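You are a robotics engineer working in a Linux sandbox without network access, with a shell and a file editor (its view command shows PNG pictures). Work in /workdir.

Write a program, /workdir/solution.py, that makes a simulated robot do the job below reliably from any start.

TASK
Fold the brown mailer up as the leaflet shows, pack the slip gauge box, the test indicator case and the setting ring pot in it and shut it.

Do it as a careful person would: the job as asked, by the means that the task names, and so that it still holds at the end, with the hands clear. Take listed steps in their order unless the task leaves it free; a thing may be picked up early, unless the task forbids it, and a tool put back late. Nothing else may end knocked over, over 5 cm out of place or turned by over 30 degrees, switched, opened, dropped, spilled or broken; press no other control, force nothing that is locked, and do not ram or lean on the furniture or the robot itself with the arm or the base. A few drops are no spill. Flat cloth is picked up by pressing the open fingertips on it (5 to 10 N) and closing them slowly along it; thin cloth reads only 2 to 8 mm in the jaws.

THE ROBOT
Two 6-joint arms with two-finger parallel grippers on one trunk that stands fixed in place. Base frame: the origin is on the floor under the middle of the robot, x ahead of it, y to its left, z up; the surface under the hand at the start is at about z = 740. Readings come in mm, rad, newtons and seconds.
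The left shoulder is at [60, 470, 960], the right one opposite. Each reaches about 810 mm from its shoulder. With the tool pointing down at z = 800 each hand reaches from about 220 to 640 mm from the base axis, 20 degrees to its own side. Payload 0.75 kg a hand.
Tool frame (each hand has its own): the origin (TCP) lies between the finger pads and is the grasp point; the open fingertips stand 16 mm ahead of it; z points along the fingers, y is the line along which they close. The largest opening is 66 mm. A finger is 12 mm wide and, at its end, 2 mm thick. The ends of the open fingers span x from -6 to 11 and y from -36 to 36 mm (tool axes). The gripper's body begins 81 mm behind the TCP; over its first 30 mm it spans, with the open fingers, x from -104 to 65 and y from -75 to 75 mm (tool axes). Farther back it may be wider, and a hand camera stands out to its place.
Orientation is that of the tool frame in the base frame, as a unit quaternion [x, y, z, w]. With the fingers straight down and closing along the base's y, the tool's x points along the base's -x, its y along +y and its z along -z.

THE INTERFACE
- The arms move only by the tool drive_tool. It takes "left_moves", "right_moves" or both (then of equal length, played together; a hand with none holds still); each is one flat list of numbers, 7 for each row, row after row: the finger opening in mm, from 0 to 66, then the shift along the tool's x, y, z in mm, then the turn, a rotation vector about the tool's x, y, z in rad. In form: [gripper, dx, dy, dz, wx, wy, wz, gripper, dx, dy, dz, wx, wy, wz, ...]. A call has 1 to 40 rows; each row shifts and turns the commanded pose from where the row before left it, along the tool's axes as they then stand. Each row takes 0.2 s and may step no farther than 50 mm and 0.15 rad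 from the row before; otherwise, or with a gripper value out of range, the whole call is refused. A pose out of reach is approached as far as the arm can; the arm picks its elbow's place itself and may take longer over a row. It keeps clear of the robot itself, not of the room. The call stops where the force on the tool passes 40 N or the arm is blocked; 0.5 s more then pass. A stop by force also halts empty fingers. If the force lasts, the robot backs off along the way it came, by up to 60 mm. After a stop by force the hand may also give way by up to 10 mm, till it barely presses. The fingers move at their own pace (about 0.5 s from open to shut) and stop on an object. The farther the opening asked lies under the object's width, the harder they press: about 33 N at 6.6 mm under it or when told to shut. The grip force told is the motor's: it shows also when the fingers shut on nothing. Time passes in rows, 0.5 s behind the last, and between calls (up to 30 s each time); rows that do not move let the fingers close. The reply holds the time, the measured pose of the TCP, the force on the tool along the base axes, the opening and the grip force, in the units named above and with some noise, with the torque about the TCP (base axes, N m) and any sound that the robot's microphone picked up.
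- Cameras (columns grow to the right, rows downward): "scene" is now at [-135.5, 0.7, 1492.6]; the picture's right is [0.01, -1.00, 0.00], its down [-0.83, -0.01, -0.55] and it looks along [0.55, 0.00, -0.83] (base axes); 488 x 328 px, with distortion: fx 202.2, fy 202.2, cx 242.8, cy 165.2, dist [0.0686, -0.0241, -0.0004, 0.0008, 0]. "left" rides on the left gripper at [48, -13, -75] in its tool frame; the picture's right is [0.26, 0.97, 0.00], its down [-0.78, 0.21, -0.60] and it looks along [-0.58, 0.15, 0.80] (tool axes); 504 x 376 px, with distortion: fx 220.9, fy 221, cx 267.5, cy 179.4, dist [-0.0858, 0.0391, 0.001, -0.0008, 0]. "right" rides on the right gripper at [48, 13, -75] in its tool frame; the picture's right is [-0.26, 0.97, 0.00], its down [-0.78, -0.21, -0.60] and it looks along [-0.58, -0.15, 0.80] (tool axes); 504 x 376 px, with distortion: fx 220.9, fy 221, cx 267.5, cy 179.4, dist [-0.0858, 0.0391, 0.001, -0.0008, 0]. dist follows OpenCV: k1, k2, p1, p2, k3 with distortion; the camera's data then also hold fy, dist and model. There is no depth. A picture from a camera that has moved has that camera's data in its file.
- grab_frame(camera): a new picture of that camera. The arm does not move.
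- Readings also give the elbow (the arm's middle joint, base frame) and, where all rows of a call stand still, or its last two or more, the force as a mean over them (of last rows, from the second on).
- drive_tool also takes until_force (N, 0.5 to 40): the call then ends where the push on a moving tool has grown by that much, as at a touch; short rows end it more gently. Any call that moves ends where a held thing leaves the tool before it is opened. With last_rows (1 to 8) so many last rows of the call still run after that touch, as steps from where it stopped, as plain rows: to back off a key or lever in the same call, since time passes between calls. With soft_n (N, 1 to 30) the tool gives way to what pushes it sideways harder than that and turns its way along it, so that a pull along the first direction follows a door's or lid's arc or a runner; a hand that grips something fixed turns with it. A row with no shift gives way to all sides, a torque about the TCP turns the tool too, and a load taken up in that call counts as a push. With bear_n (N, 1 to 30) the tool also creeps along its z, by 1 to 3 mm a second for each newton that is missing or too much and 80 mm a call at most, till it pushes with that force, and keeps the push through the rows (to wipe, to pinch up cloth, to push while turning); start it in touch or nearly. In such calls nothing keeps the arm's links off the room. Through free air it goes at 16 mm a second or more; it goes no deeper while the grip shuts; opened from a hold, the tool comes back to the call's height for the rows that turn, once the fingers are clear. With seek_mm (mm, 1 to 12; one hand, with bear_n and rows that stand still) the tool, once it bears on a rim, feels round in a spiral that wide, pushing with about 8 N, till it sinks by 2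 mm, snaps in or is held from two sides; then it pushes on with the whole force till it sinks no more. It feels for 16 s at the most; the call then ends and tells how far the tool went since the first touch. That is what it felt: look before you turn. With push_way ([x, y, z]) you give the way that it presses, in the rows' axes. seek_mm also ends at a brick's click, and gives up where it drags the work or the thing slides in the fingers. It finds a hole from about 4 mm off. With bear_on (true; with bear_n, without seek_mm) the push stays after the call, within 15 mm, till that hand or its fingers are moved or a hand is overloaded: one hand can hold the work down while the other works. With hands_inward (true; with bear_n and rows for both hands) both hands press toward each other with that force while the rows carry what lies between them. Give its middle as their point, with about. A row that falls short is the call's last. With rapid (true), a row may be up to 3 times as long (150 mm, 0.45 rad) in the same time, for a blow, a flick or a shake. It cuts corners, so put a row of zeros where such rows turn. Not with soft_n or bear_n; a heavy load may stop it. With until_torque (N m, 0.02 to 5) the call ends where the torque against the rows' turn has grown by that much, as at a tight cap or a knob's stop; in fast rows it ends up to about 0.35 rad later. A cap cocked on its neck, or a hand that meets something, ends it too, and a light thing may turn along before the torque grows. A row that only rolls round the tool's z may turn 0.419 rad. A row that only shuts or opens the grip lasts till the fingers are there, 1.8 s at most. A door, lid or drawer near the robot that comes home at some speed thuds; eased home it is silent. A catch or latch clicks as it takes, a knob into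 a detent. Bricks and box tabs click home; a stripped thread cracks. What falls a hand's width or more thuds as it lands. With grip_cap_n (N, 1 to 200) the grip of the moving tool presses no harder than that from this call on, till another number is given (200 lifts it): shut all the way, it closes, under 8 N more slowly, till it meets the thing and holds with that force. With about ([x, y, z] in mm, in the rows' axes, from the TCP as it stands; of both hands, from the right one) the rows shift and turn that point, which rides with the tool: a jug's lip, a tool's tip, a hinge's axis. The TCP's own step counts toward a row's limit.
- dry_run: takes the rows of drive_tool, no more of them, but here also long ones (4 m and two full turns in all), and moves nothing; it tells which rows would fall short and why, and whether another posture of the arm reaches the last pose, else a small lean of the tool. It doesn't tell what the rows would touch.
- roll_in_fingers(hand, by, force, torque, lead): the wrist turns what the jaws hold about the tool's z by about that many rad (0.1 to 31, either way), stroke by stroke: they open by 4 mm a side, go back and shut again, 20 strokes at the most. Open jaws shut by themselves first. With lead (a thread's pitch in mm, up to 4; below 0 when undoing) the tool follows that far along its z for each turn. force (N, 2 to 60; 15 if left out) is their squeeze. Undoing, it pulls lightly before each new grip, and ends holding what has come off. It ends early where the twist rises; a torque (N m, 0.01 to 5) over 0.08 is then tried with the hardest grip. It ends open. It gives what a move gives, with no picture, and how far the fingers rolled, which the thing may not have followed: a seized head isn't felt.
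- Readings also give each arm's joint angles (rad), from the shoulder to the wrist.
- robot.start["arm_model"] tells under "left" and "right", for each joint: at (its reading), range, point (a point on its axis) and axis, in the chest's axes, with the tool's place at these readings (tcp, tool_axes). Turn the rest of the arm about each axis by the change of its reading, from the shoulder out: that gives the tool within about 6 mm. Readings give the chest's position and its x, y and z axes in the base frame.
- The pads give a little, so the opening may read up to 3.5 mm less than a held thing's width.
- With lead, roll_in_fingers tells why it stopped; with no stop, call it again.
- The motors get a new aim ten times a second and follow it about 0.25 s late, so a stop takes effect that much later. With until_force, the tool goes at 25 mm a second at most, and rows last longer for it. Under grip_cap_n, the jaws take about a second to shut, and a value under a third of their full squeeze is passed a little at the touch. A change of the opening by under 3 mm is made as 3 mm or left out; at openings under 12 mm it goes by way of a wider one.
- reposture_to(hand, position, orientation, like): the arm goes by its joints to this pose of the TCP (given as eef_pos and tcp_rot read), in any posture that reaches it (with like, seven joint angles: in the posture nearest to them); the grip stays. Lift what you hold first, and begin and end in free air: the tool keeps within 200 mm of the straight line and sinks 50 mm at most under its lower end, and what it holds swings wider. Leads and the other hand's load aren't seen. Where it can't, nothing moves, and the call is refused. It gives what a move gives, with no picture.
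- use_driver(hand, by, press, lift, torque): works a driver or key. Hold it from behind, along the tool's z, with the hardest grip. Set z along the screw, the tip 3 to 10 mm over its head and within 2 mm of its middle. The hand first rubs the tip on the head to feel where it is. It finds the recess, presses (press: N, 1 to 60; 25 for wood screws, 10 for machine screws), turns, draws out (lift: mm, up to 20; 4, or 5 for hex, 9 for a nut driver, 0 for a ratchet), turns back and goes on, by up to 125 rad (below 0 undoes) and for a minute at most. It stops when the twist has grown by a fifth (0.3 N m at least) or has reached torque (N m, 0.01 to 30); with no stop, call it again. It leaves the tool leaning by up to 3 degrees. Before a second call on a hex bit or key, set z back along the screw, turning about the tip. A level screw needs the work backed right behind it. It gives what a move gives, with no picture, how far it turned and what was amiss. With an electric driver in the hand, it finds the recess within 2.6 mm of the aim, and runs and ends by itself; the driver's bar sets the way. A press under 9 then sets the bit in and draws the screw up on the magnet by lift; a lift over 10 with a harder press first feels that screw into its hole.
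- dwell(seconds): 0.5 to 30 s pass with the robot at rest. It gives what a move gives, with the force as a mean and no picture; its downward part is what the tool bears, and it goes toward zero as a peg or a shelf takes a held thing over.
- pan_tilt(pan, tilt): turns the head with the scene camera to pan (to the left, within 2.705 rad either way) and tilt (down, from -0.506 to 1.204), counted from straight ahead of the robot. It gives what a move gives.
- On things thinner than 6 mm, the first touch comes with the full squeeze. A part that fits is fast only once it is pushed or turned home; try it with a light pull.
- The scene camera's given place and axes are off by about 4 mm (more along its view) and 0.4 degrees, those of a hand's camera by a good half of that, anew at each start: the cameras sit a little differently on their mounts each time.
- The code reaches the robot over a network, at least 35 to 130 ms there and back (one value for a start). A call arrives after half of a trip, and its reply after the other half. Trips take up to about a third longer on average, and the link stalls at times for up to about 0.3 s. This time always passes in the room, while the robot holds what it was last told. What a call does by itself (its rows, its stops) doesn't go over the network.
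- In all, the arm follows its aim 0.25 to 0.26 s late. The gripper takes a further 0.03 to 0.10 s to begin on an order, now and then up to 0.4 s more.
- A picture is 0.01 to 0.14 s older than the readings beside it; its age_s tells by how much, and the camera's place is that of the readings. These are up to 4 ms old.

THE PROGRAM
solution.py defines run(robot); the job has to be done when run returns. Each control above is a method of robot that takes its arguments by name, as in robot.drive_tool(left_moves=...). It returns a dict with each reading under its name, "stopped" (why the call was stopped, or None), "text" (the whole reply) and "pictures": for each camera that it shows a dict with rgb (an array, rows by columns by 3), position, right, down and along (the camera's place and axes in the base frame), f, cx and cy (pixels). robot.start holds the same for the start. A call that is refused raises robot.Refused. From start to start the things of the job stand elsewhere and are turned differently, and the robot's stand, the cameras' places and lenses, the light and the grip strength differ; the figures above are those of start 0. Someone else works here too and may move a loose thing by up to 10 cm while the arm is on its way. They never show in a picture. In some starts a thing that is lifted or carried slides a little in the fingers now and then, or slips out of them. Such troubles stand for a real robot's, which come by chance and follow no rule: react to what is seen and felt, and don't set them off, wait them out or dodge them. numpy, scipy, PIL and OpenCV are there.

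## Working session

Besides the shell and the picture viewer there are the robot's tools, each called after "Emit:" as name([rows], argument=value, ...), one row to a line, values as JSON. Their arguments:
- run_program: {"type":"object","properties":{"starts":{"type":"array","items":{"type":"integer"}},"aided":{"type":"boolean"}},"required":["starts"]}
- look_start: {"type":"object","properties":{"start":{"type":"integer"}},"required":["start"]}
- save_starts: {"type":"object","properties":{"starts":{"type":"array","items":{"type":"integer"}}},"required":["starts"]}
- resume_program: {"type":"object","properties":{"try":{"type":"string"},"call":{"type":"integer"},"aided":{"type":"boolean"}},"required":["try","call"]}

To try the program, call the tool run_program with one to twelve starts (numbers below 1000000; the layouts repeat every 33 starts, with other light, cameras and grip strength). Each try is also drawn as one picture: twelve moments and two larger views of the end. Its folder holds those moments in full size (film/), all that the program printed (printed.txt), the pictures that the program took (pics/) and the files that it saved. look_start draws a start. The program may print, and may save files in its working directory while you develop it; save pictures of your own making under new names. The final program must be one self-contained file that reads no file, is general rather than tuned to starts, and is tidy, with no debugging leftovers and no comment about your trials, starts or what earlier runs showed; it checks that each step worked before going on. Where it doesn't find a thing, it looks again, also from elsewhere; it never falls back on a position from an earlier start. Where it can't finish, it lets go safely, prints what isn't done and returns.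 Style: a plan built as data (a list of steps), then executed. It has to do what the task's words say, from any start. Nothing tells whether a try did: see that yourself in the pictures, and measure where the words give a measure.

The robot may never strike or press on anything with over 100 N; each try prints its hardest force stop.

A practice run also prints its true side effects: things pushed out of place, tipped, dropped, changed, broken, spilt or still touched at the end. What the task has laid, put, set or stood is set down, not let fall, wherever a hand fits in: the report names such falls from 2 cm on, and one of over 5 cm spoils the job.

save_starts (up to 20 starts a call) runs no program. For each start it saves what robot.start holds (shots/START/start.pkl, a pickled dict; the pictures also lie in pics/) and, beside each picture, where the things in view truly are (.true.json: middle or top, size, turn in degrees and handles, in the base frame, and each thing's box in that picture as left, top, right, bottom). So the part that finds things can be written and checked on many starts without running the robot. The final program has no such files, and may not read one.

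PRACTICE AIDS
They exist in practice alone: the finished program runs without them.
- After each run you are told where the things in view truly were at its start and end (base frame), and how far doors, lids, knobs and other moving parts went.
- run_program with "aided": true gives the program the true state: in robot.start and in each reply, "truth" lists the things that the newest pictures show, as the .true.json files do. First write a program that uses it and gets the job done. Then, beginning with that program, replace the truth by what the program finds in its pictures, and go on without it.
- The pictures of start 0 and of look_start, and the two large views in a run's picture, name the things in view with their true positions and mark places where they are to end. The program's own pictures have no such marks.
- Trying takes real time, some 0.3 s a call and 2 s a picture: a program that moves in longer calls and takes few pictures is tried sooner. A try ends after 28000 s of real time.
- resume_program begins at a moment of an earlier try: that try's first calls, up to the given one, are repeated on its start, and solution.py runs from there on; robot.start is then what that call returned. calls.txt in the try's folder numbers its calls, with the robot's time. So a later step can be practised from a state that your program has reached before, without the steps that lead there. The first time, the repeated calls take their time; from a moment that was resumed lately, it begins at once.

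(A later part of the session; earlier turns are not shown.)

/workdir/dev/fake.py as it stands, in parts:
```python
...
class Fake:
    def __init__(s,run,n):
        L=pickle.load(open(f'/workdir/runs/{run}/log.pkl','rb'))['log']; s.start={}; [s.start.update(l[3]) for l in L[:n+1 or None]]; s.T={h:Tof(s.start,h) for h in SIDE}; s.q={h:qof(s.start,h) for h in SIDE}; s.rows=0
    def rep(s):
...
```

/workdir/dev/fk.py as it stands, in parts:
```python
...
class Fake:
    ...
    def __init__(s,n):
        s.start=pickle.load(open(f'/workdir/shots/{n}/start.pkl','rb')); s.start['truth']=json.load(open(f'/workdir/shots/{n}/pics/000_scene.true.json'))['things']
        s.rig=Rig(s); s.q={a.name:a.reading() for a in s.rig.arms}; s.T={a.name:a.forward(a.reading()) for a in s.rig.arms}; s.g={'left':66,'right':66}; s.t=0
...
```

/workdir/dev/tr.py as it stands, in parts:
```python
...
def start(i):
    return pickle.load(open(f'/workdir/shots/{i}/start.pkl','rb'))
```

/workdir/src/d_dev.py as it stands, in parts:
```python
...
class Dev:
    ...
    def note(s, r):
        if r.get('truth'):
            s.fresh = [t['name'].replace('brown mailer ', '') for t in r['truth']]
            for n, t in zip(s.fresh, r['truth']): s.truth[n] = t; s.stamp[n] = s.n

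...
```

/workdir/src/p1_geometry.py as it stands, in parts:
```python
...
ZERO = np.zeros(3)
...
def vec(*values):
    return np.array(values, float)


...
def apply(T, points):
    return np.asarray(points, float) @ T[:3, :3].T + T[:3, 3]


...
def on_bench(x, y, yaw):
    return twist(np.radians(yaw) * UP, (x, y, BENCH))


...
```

```bash
cd /workdir; cat dev/s5.py dev/e29.py dev/s6.py dev/e33.py dev/s7.py
```

```text
def Wp(s,x,z,lean,tilt,g,f=(0,0),y=0):
    R=Ry(D(lean*s))@aim((0,0,0),90,90-tilt,0)[:3,:3]; tip=A([3,np.sign(-R[0,1]*s)*g/2,16]); return pose(R,A([s*x,y,z])-R@tip),A([s*f[0],0,f[1]]),g
def Pf(s,a,r,x=-52,lean=12):
    F=frames(dict(fw=a))['fw']; return F@tool((s*(x-(r-12)*np.tan(D(lean))),-56.5-r,1.5),(s*np.sin(D(lean)),np.cos(D(lean)),0),(s,0,0))
def Pw(s,ow,ro,rho,lean,tilt,g,Mo=100,Mr=0,off=0):
    F=frames(dict(row=ow,rwt=ro/2,riw=ro/2)); p=app(F['riw'],(158.2+rho,0,-off)); h=app(F['rwt'],(154.7,0,1.5)); n=F['riw'][:3,2]
    if Mr: f=np.linalg.solve([[-p[2],p[0]-98.3],[-(p[2]-h[2]),p[0]-h[0]]],[Mo,Mr]) if ro>=60 else n[[0,2]]*Mr/(rho+4)
    else: f=n[[0,2]]*Mo/(rho+60)
    return Wp(s,p[0],p[2],lean,tilt,g,f)
def wall(b,s):
    h=HAND[s]; o=HAND[-s]; b.B=b.box(); a=b.now('front wall',75); I=np.interp; tl=lambda t: hinge((-208*s,0,0),(0,-s,0),t)
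    go(b,h,Pw(s,14,0,90,45,0,0)[0],0); go(b,o,Pf(s,a,85),30); M(b,o,Pf(s,a,14)); M(b,o,Pf(s,a,14),0,settle=4); b.st('grip',o)
    M(b,o,[Pf(s,89,14),tl(5)@Pf(s,89,14)]); b.grab(h); b.st('tilt',o)
    M(b,h,[Pw(s,4,0,65,45,0,0,0),Pw(s,4,0,36,45,0,0,0)]); b.st('under',h)
    H=Pf(s,89,14); M(b,o,[H,(H,-12*UP)],step=6); b.st('hold',o)
    tip=lambda: A([3,np.sign(-now(b,h)[0,1]*s)*b.g[h]/2,16])
    for aa in ((15,25,35,45),(55,65,75,85)):
        M(b,h,[Pw(s,a,I(a,[10,40],[0,30]),36,I(a,[10,90],[45,15]),0,I(a,[40,90],[0,40]),I(a,[10,40],[0,120])) for a in aa]); b.st(f'a{aa[-1]}',h,tip())
    for aa in ((40,50),(60,75),(90,),(105,),(120,),(135,)):
        M(b,h,[Pw(s,90,a,I(a,[90,135],[36,30]),I(a,[30,135],[15,0]),I(a,[30,85],[0,25]),I(a,[30,90],[40,56]),100,90) for a in aa]); b.st(f'r{aa[-1]}',h,tip())
        if aa[-1] in (90,135): b.grab(o)
    if b.now(h+' inner wall')+b.now(h+' wall top')<115: return
    def Sq(lean,g,z=9,x=100.3):
        R=Ry(D(lean*s))@aim((0,0,0),90,65,0)[:3,:3]; t=A([3,-np.sign(-R[0,1]*s)*g/2,16]); up=max(0,-lean)
        return pose(R,A([s*(x-4+45*np.tan(D(up))),0,z])-R@t)
    M(b,h,[(Sq(0,44,22),(0,0,0),44),(Sq(0,36,12),(0,0,0),36),(Sq(0,32,9),(0,0,0),32)],settle=2); b.st('low',h,tip())
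    w=lambda: b.r[h+'_grip_width']
    M(b,h,Sq(0,26),0,settle=5); b.st('shut',h,tip()); print(b.r[h+'_gripper_force'])
    for lean in (-6,6,-6,0):
        M(b,h,Sq(lean,w()),0,settle=2); b.st(f'l{lean}',h,tip())
    b.grab(o); M(b,h,Wp(s,94.8-15,16,0,25,30),settle=3); b.st('open',h); M(b,h,Wp(s,94.8-15,90,0,25,30,y=-25)); b.grab(h); b.st('up',h)
    M(b,o,H); M(b,o,H,24,settle=2); M(b,o,Pf(s,89,85)); b.grab(h); b.st('free',o)
def shift(b,G,s=1):
    h=HAND[-s]; b.B=b.box(); a=b.now('front wall',89); P=lambda r: Pf(s,a,r,-30,0)
    go(b,h,P(85),30); M(b,h,P(30)); M(b,h,P(30),0,settle=4); b.st('grip',h)
    M(b,h,[inv(b.B)@interp(b.B,G,t)@P(30) for t in np.linspace(0,1,4)]); b.B=G; M(b,h,P(30),25,settle=2); M(b,h,P(100)); b.grab(h); b.st('moved',h)
def main(b):
    b.sync('left'); b.sync('right'); b.grab('right'); b.grab('left'); b.B = b.box()
    for n,c,y in (('setting ring pot',(278,332),-90),('slip gauge box',(439,305),-86),('test indicator case',(356,331),-95)): b.truth.setdefault(n,dict(centre=[*c,754],yaw=y))
    go(b,'right',aim((200,-40,200),170,65,0)); shift(b,pose(Rz(D(-90)),[390,-15,740])); pack(b)
def pack(b):
    h='left'
    for name,x,ro,w,dep in (('slip gauge box',54,-12,42,12),('test indicator case',-52,12,46,12),('setting ring pot',2,0,42,11)):
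        b.B=b.box(); t=b.truth[name]; y=3 if ro else -3
        def item():
            t=b.truth[name]; yaw=-90 if 'pot' in name else t['yaw']; return inv(b.B)@pose(Rz(D(yaw-90)),[*t['centre'][:2],744])
        G=lambda z: aim((0,0,21-dep+z),90,60,0); P=pose(None,(x,y,3))@hinge((w/2*np.sign(ro),0,0),(0,1,0),ro); Q=lambda z,dx=0: sh(P@G(0),(dx,0,z))
        go(b,h,item()@G(70),w+18); b.grab(h); I=item()
        M(b,h,I@G(20)); b.learn(h); M(b,h,I@G(0)); M(b,h,I@G(0),0,settle=4); b.st('grip',h); M(b,h,I@G(110)); b.trim[h]*=0
        go(b,h,sh(Q(80),[0,-20,0])); M(b,h,Q(25,np.sign(ro)*3)); b.learn(h); M(b,h,Q(-1),step=8); b.st('down',h); M(b,h,Q(0),w+5,settle=2); b.st('open',h)
        M(b,h,[Q(20,np.sign(ro)*4),sh(Q(110,np.sign(ro)*20),[0,-30,0])]); b.grab(h); b.trim[h]*=0; t=b.truth[name]; print(app(inv(b.box()),t['centre']),t['yaw'],t.get('tilt'))
def Fl(H,R,u,n,g,f=(0,0)):
    """H: hinge frame (x along the flat flap, z toward the fold); front fingertip at (u,n)"""
    tip=A([3,np.sign(R[:,1]@H[:3,2])*g/2,16]); return pose(R,app(H,(u,0,n))-R@tip),H[:3,:3]@[f[0],0,f[1]],g
def flapframe(b,n,L=None,v=173,cam=1):
    F=frames(dict(bw=b.now('back wall',89),lid=b.now('lid',0) if L is None else L))['lid']
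    if n=='tuck': return F@pose(Rz(D(90)),(5,219,1.5)),F[:3,:3]@tool((0,0,0),(-np.sin(D(30)),-np.cos(D(30)),0),(1,0,0))[:3,:3]
    return F@pose(Rz(D(90-90*n)),(87*n,v,1.5)),F[:3,:3]@tool((0,0,0),(-n*np.cos(D(15)),-np.sin(D(15)),0),(0,cam,0))[:3,:3]
def sweep(H,R,w,Mo,w0=0):
    I=np.interp; c,s=np.cos(D(w)),np.sin(D(w)); r=32; d=I(w,[0,45,90,150],[8,4,1.5,2]); nn=r*s-d*c
    return Fl(H,R,r*c+d*s,nn,I(w,[0,70,95],[10,nn+16,nn+4]),Mo/r*I(w,[w0,w0+20],[0,1])*A([-s,c]))
def tuck(b):
    h='right'; b.B=b.box(); H,R=flapframe(b,-1,v=170); go(b,h,aim((200,-40,200),170,65,0)); go(b,'left',Fl(H,R,75,18,36)[0],36); M(b,'left',Fl(H,R,-12,18,36)); T=Fl(H,R,-12,0,0)[0]; M(b,'left',T,0,settle=4); M(b,'left',(T,-6*UP)); b.st('hold','left')
    H2,R2=flapframe(b,'tuck'); go(b,h,Fl(H2,R2,62,18,36)[0],36); M(b,h,Fl(H2,R2,12,18,36)); P=Fl(H2,R2,12,0,0)[0]; M(b,h,P,0,settle=4); b.st('pinch',h)
    rot=lambda a: H2@pose(Ry(D(-a)))@inv(H2)
    for aa in ((10,20,35,50,65,80,92),(80,65,54)):
        b.mv([(T,(0,2,-6)) for a in aa],[rot(a)@P for a in aa]); b.st(f'p{aa[-1]}',h)
        if aa[-1]>90: b.call('dwell',seconds=5)
    M(b,h,rot(54)@P,30,settle=2); M(b,h,[rot(54)@Fl(H2,R2,70,15,30)[0]]); b.st('off',h)
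    M(b,'left',T); M(b,'left',Fl(H,R,-12,12,24),settle=2); M(b,'left',Fl(H,R,65,12,24)); b.grab('left'); b.grab('right')
def wings(b):
    b.B=b.box(); HR=[flapframe(b,n,v=168,cam=-1) for n in (-1,1)]; rot=lambda H,a: H@pose(Ry(D(-a)))@inv(H); Z=np.zeros(3); I=np.interp
    both=lambda f,**k: b.mv(*[f(*x) for x in HR],**k)
    L0=b.now('lid',0); hg=lambda L: hinge(spot(dict(bw=b.now('back wall',89)),'lid',(0,109.5,1.5)),(1,0,0),L-L0)
    for h,s,(H,R) in zip(SIDE,(-1,1),HR): go(b,h,aim((200,30,150),170,70,0,s=s),30); jgo(b,h,sh(Fl(H,R,100,15,30)[0],30*UP),-1)
    both(lambda H,R: Fl(H,R,60,15,30))
    both(lambda H,R: Fl(H,R,12,15,30)); P=lambda H,R: Fl(H,R,12,0,0)[0]; both(P,gl=0,gr=0,settle=4); b.st('pinch','left'); b.st('','right')
    for LL in ((0,8,16,24,32),(20,10)): both(lambda H,R: [(hg(L)@P(H,R),(0,-I(L,[10,16],[0,1]),-5)) for L in LL]); b.st(f'L{LL[-1]}','left')
    for aa in ((10,20,35),(50,65,80,88),(75,60,48)): both(lambda H,R: [hg(10)@rot(H,a)@P(H,R) for a in aa]); b.st(f'p{aa[-1]}','left')
    HR=[(hg(10)@H,hg(10)[:3,:3]@R) for H,R in HR]; L0=10
    both(lambda H,R: rot(H,48)@P(H,R),gl=24,gr=24,settle=2); both(lambda H,R: [(rot(H,48)@Fl(H,R,58,12,24)[0],Z,24),(rot(H,20)@Fl(H,R,62,12,24)[0],Z,24),Fl(H,R,46,10,24)]); b.st('off','left')
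    HR=[(sh(H,12*hg(10)[:3,:3]@UP),rotv(H[:3,2]*D(-7*s))@R) for s,(H,R) in zip((-1,1),HR)]; print([R[:,2] for H,R in HR])
    for ww in ((45,60,75,90),(100,112)): both(lambda H,R: [sweep(H,R,w,100,60) for w in ww]); b.st(f'w{ww[-1]}','left')
    for LL in ((15,25),(35,46)): both(lambda H,R: [(hg(L)@sweep(H,R,112,0)[0],A([0,-1,-2])+3*H[:3,0]*-1) for L in LL]); b.st(f'L{LL[-1]}','left')
    out=lambda H,R: [(hg(46)@Fl(H,R,u,n,g)[0],Z,g) for u,n,g in ((0,30,38),(20,28,38),(50,28,38))]
    w=b.now('back wall',89); t0=b.now('tuck flap',98)
    def Aa(L,off=0,f=None):
        F=frames(dict(bw=w,lid=L))['lid']; return aim(app(F,(20,109.5+85,-off)),190,45,0),F[:3,2]*(1.5 if f is None else f)
    def Bb(L,t,off=0,f=0,r=34):
        F=frames(dict(bw=w,lid=L,tuck=t))['tuck']; return aim(app(F,(-25,219+r,-off)),55,38,0),F[:3,2]*f
    M(b,'right',out(*HR[1])); b.grab('right'); b.st('Rout','right'); go(b,'right',Aa(46,25)[0],0); M(b,'right',Aa(46)); b.st('A','right')
    M(b,'left',out(*HR[0])); b.grab('left'); b.st('Lout','left'); go(b,'left',Bb(55,t0,30)[0],0); M(b,'right',[Aa(50),Aa(55)]); b.st('L55','right')
    for tt in ((t0,65,80),(90,100),(108,114)): b.mv([Bb(55,t,0,I(t,[t0,90],[0,4.5])) for t in tt],[Aa(55,0,I(t,[85,112],[0.5,3])) for t in tt],step=12); b.st(f't{tt[-1]}','left')
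    for L,t,r in ((62,114,32),(68,112,26),(72,108,22)): b.mv(Bb(L,t,0,150/r*(t-65)/49,r),Aa(L,0,3.5)); b.st(f'L{L}','right')
    M(b,'left',[Bb(72,100,0,0,22),sh(Bb(72,100,0,0,22)[0],[-20,-40,40])]); b.st('away','left')
    for L,f in ((80,3),(86,5),(90,8),(90,14)): M(b,'right',Aa(L,0,f),settle=2); b.st(f'L{L}','right')
    M(b,'right',[Aa(90,0,0),Aa(90,80,0)]); b.grab('right'); b.grab('left'); b.call('dwell',seconds=10); b.st('end','right')
def main(b):
    b.sync('left'); b.sync('right'); b.grab('right'); b.grab('left'); b.B = b.box()
    y=app(inv(b.B)@b.T('right'),TIP)[1]; Aa=lambda L,off=0,f=3: onlid(90,L,y,off,f,190,45,20)
    M(b,'left',sh(now(b,'left'),[-60,-30,30])); M(b,'right',[Aa(52),Aa(62),Aa(72)],step=10); b.call('dwell',seconds=3); b.st('push','right'); M(b,'right',[Aa(55,0,1),Aa(42,0,0),Aa(40,30,0)]); b.grab('right'); b.st('rel','right')
    for h,s in zip(SIDE,(-1,1)): M(b,h,sh(now(b,h),[s*90,0,50])); jgo(b,h,aim((200,30,180),170,70,0,s=s))
    b.grab('left'); tuck_in(b)
def touch(p,az,el,roll,d,g=0):
    """pose whose fingertip corner that leads along d lies at p"""
    R=aim((0,0,0),az,el,roll)[:3,:3]; c=max((A([x,y*(g/2+2),16.]) for x in (-2,8) for y in (-1,1)),key=lambda c:(R@c)@d)
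    return pose(R,A(p,float)-R@c)
def onlid(w,L,y,off=0,f=0,az=180,el=52,x=0):
    F=frames(dict(bw=w,lid=L))['lid']; p=app(F,(x,109.5,0)); p=p+F[:3,1]*(y-p[1])/F[1,1]
    return touch(p+off*UP,az,el,0,F[:3,2]),-f*UP
def tuck_in(b):
    b.B=b.box(); w=b.now('back wall',90); L0=b.now('lid',40); t0=b.now('tuck flap',50); I=np.interp
    def K(L,t,rt=32,gap=0,Mt=0,Ml=0,off=0,el=None):
        F=frames(dict(bw=w,lid=L,tuck=t)); p=app(F['tuck'],(0,219+rt,-off)); n=F['lid'][:3,2]; el=I(t,[50,110],[88,68])-max(0,L-50)*.8 if el is None else el
        y=dirv(90,el-90); g=min(66,(app(F['lid'],(0,219,-gap))-p)@n/(y@n)); R=tool((0,0,0),dirv(90,el)+[.3,0,0],(-1,0,0))[:3,:3]; R=frame(R[:,2],y*np.sign(R[1,1]))
        fn=Mt/rt; fl=max(0,(Ml-fn*(rt+109.5*np.cos(D(t))))/75)*(gap<2)
        return pose(R,p+y*g/2-R@[3,0,15]),fn*(F['tuck'][:3,2]+F['tuck'][:3,1]*I(t,[60,100],[-.4,0]))+n*fl,g
    S=lambda y,z: pose(aim((0,0,0),180,66,90)[:3,:3]@Ry(D(12)*np.sign(-aim((0,0,0),180,66,90)[1,0])),(28,y,z))@pose(None,-lower(180,66,90,60))
    go(b,'right',S(80,100),60); M(b,'right',[S(72,20),S(66,8)],step=20); b.learn('right'); M(b,'right',[S(62,6),S(62,0),(S(62,0),-10*UP)],step=4); b.st('stop','right')
    W=K(L0,t0,gap=10,off=25); go(b,'left',sh(W[0],20*UP),W[2]); M(b,'left',K(L0,t0,gap=10,off=10)); b.grab('left'); b.learn('left'); b.B=b.box()
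    def seg(P):
        W=[K(L,t,r,gap,I(t,[t0,92],[0,175]),I(L,[L0,70],[20,220])) for L,t,r,gap in P]; M(b,'left',W,step=10); b.st('%d/%d'%P[-1][:2],'left'); print(W[-1][1:],inv(b.B)@b.T('left')[:,2]); b.learn('left',.5)
    seg([(L0,t0,32,10),(L0+4,62,32,10),(48,75,32,10)]); seg([(49,90,32,8)]); seg([(50,104,32,3)]); seg([(51,116,32,0)]); seg([(52,116,32,0)])
    if b.now('tuck flap')<100: return
    for P in ((58,116,32,0),(64,116,30,0),(69,114,27,0),(73,110,22,0)): seg([P])
    b.trim['left']*=0
    def Aa(L,g,off=0,f=0,el=70):
        F=frames(dict(bw=w,lid=L))['lid']; T=tool((0,0,0),dirv(90,el)+[.3,0,0],(-1,0,0)); R=frame(T[:3,2],dirv(90,el-90)*np.sign(T[1,1])); tip=A([3,g/2*np.sign(R[1,1]),16])
        return pose(R,app(F,(0,219-30,-off))-R@tip),F[:3,2]*f,g
    M(b,'left',[Aa(74,44,0,2.5,55),Aa(76,56,0,3,75)]); b.st('away','left')
    for L,f in ((82,4),(87,5),(90,8),(90,12)): M(b,'left',Aa(L,56,0,f,80),settle=2); b.st(f'L{L}','left')
    b.call('dwell',seconds=8); b.mv([Aa(90,56,0,0,80),Aa(90,56,80,0,80)],[S(62,0),S(80,100)]); b.grab('right'); b.grab('left'); b.st('off','left'); b.call('dwell',seconds=20); b.grab('left'); b.st('end','left')
```

```bash
cd /workdir; python3 dev/mont.py 069_start26 4 0.75 0 1 2 3 4 5 6 7 11 12 13 14; cat dev/flat.py dev/cal24.py
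```

```text
from scipy.ndimage import map_coordinates
HALF = [(0,-99.3),(4,-100),(7.4,-102.5),(9.6,-106),(10.5,-109.6),(95,-109.6),None,(95,-108),(123,-105.2),(146.4,-92),(146.4,-62),None,(153,-54),(208.5,-51.1),(208.5,-40),None,(208.5,-19),(208.5,19),None,(208.5,40),(208.5,51.1),(153,54),None,(146.4,62),(146.4,92),(123,105.2),(99,107.5),None,(99,115.7),(106,121.4),(114,130),(122,142),(130.5,158),(130.5,197.5),(88,212),None,(82,222),(82,246),(80.5,253),(76.5,259.5),(70.5,263.7),(63,265),(0,265)]
def edge_points(step=5):
    segs = [(A(a,float),A(b,float)) for a,b in zip(HALF,HALF[1:]) if a and b]
    for y in (-30,30):
        q = [(89.0,y-12.2),(89.0,y+12.2),(93.6,y+12.2),(93.6,y-12.2)]
        segs += [(A(q[i]),A(q[(i+1)%4])) for i in range(4)]
    P,N = [],[]
    for a,b in segs:
        L = np.linalg.norm(b-a); n = max(1,int(L/step)); d = (b-a)/L
        for t in (np.arange(n)+0.5)/n:
            p = a+(b-a)*t
            for s in (1,-1): P.append([s*p[0],p[1],3]); N.append([s*d[1],-d[0],0])
    return A(P),A(N)
EP,EN = edge_points()
def score(p):
    im = p['rgb'].astype(np.float32); g = im.sum(2)/3
    return (im[...,0]-im[...,2]), g
def fit_flat(p, T, P=None, N=None, verbose=False):
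    """T: blank -> camera"""
    if P is None: P,N = EP,EN
    s,g = score(p); s = cv2.GaussianBlur(s,(0,0),0.7); H,W = s.shape
    hi = np.percentile(s[s>20],60) if (s>20).any() else 50
    for rng in (28,22,16,12,8,6,4,3,3,3):
        eye = inv(T)[:3,3]; Q = P.copy(); near = ((eye-P)*N).sum(1)>0; Q[near,2] = 0.0
        C = app(T,Q); uv = project(p,C); tg = np.cross([0,0,1],N)
        t2 = project(p,app(T,Q+tg))-uv; n2 = np.c_[t2[:,1],-t2[:,0]]; n2 /= np.linalg.norm(n2,axis=1)[:,None]+1e-9
        n2 *= np.sign(((project(p,app(T,Q+N))-uv)*n2).sum(1))[:,None]
        k = np.arange(-rng-3,rng+3.01,0.5); S = uv[:,None]+n2[:,None]*k[None,:,None]
        v = map_coordinates(s,[S[...,1],S[...,0]],order=1,cval=np.nan); gv = map_coordinates(g,[S[...,1],S[...,0]],order=1,cval=0)
        d = v[:,:-8]-v[:,8:]; good = (v[:,:-8]>0.5*hi)&(v[:,8:]<-10)&(gv[:,8:]>55)
        d1 = v[:,3:-5]-v[:,5:-3]; kk = k[4:-4]
        w = np.where(good,np.nan_to_num(d1),0)*np.exp(-0.5*(kk/rng)**2); j = w.argmax(1); i = np.arange(len(P))
        ok = (w[i,j]>0)&(C[:,2]>20)&(np.abs(C[:,:2]).max(1)<1.5*C[:,2])
        ww = np.maximum(np.nan_to_num(d1),0)**2*(np.abs(kk[None]-kk[j][:,None])<=2.01); off = (ww*kk).sum(1)/(ww.sum(1)+1e-9)
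        if ok.sum()<20: return None
        cols = [project(p,C+np.eye(3)[a]*0.1)-uv for a in range(3)]+[project(p,C+np.cross(np.eye(3)[a],C)*1e-3)-uv for a in range(3)]
        J = np.stack([(c*n2).sum(1) for c in cols],-1)[ok]*[10,10,10,1e3,1e3,1e3]; r = off[ok]; x = np.zeros(6)
        for it in range(8):
            e = r-J@x; wt = 1/(1+(e/max(0.6,rng/4))**2)
            Hh = J.T@(J*wt[:,None]); x = np.linalg.solve(Hh+np.diag([1,1,1,1e4,1e4,1e4])*rng*0.003, J.T@(wt*r))
        T = pose(rotv(x[3:]),x[:3])@T
    return dict(T=T,n=int(ok.sum()),rms=float(np.median(np.abs(r-J@x))),H=Hh,ok=ok,off=off,uv=uv)
OFF = {'left': D(A([0,0.75,-1.09,-0.64,1.55,0.09])), 'right': D(A([0.52,0.12,-0.02,-1.1,-0.35,-2.35]))}
B0 = pose(Rz(D(-87.3)),[348,-95.7,740])
```

View /tmp/m.png

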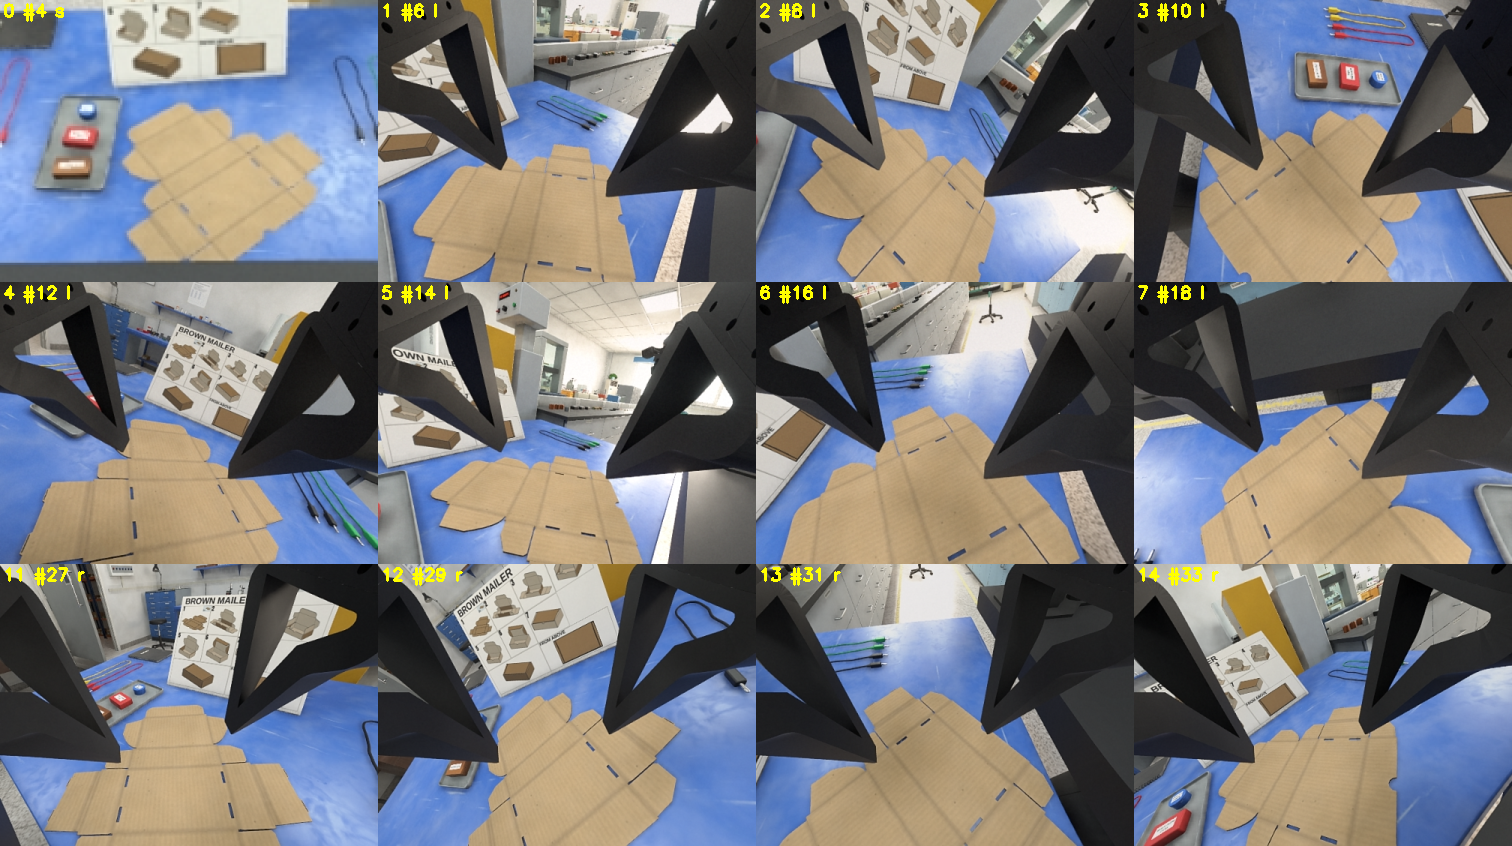

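```bash
cd /workdir; cat > dev/env.py <<'EOF'
"""loads the src parts into the caller's namespace"""
import glob,pickle,json,sys,time,os
_src=''.join(open(f).read() for f in sorted(glob.glob('/workdir/src/p[0-9]_*.py')))+open('/workdir/src/d_dev.py').read()
open('/tmp/_all.py','w').write(_src); exec(compile(_src,'/tmp/_all.py','exec'))
class Still:
    class Refused(Exception): pass
    def __init__(s,start): s.start=start
def shot(n):
    st=pickle.load(open(f'/workdir/shots/{n}/start.pkl','rb')); tr={}
    for c in ('left','right','scene'):
        for t in json.load(open(f'/workdir/shots/{n}/pics/000_{c}.true.json'))['things']: tr[t['name'].replace('brown mailer ','')]=t
    return st,tr
def runlog(name): return pickle.load(open(sorted(glob.glob(f'/workdir/runs/{name}'))[-1]+'/log.pkl','rb'))
def true_place(tr): t=tr['brown mailer']; return on_bench(*t['centre'][:2],t['yaw'])
def montage(ims,cols,path='/tmp/m.png',size=None):
    if size: ims=[cv2.resize(i,size,interpolation=cv2.INTER_AREA if size[0]<i.shape[1] else cv2.INTER_CUBIC) for i in ims]
    ims=list(ims)
    while len(ims)%cols: ims.append(ims[0]*0)
    cv2.imwrite(path,np.vstack([np.hstack(ims[i:i+cols]) for i in range(0,len(ims),cols)])[:,:,::-1])
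EOF
cat > /tmp/t1.py <<'EOF'
exec(open('/workdir/dev/env.py').read())
def proj(p,P):
    R=np.c_[p['right'],p['down'],p['along']]; c=(P-p['position'])@R
    return cv2.projectPoints(c,ZERO,ZERO,vec((p['f'],0,p['cx']),(0,p['fy'],p['cy']),(0,0,1)),vec(*p['dist']))[0][:,0]
st,tr=shot(0); print({k:v for k,v in st['pictures']['scene'].items() if k!='rgb'})
for n in range(0,33):
    st,tr=shot(n); p=st['pictures']['scene']; im=p['rgb'].astype(float)
    def col(P):
        uv=np.round(proj(p,P)).astype(int); uv=np.clip(uv,0,(487,327)); return np.median(im[uv[:,1],uv[:,0]],0)
    B=true_place(tr); G=np.array([(x,y,3) for x in range(-70,71,10) for y in range(0,200,10)],float)
    f=lambda c:'%3d %3d %3d a%5.2f b%5.2f'%(*c,np.log((c[0]+8)/(c[2]+8)),np.log((c[1]+8)**2/(c[0]+8)/(c[2]+8)))
    t=tr.get('outgoing tray'); T=on_bench(*t['centre'][:2],t['yaw']) if t else None
    if n%2==0: print(n,'card',f(col(apply(B,G))),'| tray',f(col(apply(T,np.array([(x,y,4) for x in range(-110,111,10) for y in (-50,50)],float)))) if t else '','| stand',f(col(np.array([(120,y,833.) for y in range(-150,151,10)]))))
EOF
python3 /tmp/t1.py
```

```text
{'position': array([-135.5,    0.7, 1492.6]), 'right': array([ 0., -1.,  0.]), 'down': array([-0.8, -0. , -0.6]), 'along': array([ 0.6,  0. , -0.8]), 'f': 202.2, 'cx': 242.8, 'cy': 165.2, 'fy': 202.2, 'dist': array([ 0.1, -0. , -0. ,  0. ,  0. ]), 'model': 'radial', 'age_s': 0.112}
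0 card 218 179 141 a 0.42 b 0.04 | tray 133 145 165 a-0.21 b-0.04 | stand 103  99 102 a 0.01 b-0.06
2 card 198 177 137 a 0.35 b 0.14 | tray  | stand  86  91  93 a-0.07 b 0.03
4 card 151 126  90 a 0.48 b 0.14 | tray 105 107 112 a-0.06 b-0.03 | stand  61  60  57 a 0.06 b 0.03
6 card 187 152 109 a 0.51 b 0.12 | tray 101 114 126 a-0.21 b 0.02 | stand  68  65  62 a 0.08 b 0.00
8 card 210 175 130 a 0.46 b 0.11 | tray 132 137 153 a-0.14 b-0.07 | stand  93  90  87 a 0.06 b 0.00
10 card 182 155 116 a 0.43 b 0.12 | tray 119 124 139 a-0.15 b-0.08 | stand  73  74  75 a-0.02 b 0.00
12 card 226 191 144 a 0.43 b 0.11 | tray 152 171 200 a-0.26 b-0.04 | stand 109 108 105 a 0.03 b 0.02
14 card 217 181 138 a 0.43 b 0.08 | tray 148 148 161 a-0.08 b-0.08 | stand  97  95  93 a 0.04 b 0.00
16 card 177 156 127 a 0.32 b 0.08 | tray 126 141 166 a-0.26 b-0.04 | stand  81  84  89 a-0.09 b-0.02
18 card 224 191 147 a 0.40 b 0.09 | tray 155 159 183 a-0.16 b-0.11 | stand 107 105 106 a 0.01 b-0.03
20 card 253 213 161 a 0.43 b 0.10 | tray 153 166 189 a-0.20 b-0.04 | stand 110 105 104 a 0.05 b-0.03
22 card 217 189 146 a 0.38 b 0.11 | tray  | stand  99 100 102 a-0.03 b-0.01
24 card 203 172 127 a 0.45 b 0.13 | tray 152 159 176 a-0.14 b-0.06 | stand  90  90  88 a 0.02 b 0.02
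26 card 216 191 144 a 0.39 b 0.15 | tray  | stand  81  84  84 a-0.03 b 0.03
28 card 218 180 136 a 0.45 b 0.08 | tray 153 152 157 a-0.03 b-0.03 | stand  99  95  93 a 0.06 b-0.02
30 card 231 200 155 a 0.38 b 0.10 | tray 147 155 180 a-0.19 b-0.10 | stand 100 100 103 a-0.03 b-0.03
32 card 186 157 119 a 0.42 b 0.11 | tray  | stand  83  84  84 a-0.01 b 0.01
```

```bash
cd /workdir; cat > /tmp/t2.py <<'EOF'
exec(open('/workdir/dev/env.py').read())
ims=[]
for s in (14,26,28,9,3,31):
    im=runlog(f'069_start{s}')['pics'][0]['rgb']; ims.append(im[60:280,70:420])
montage(ims,3,size=(560,352))
EOF
python3 /tmp/t2.py
```

```text
(no output)
```

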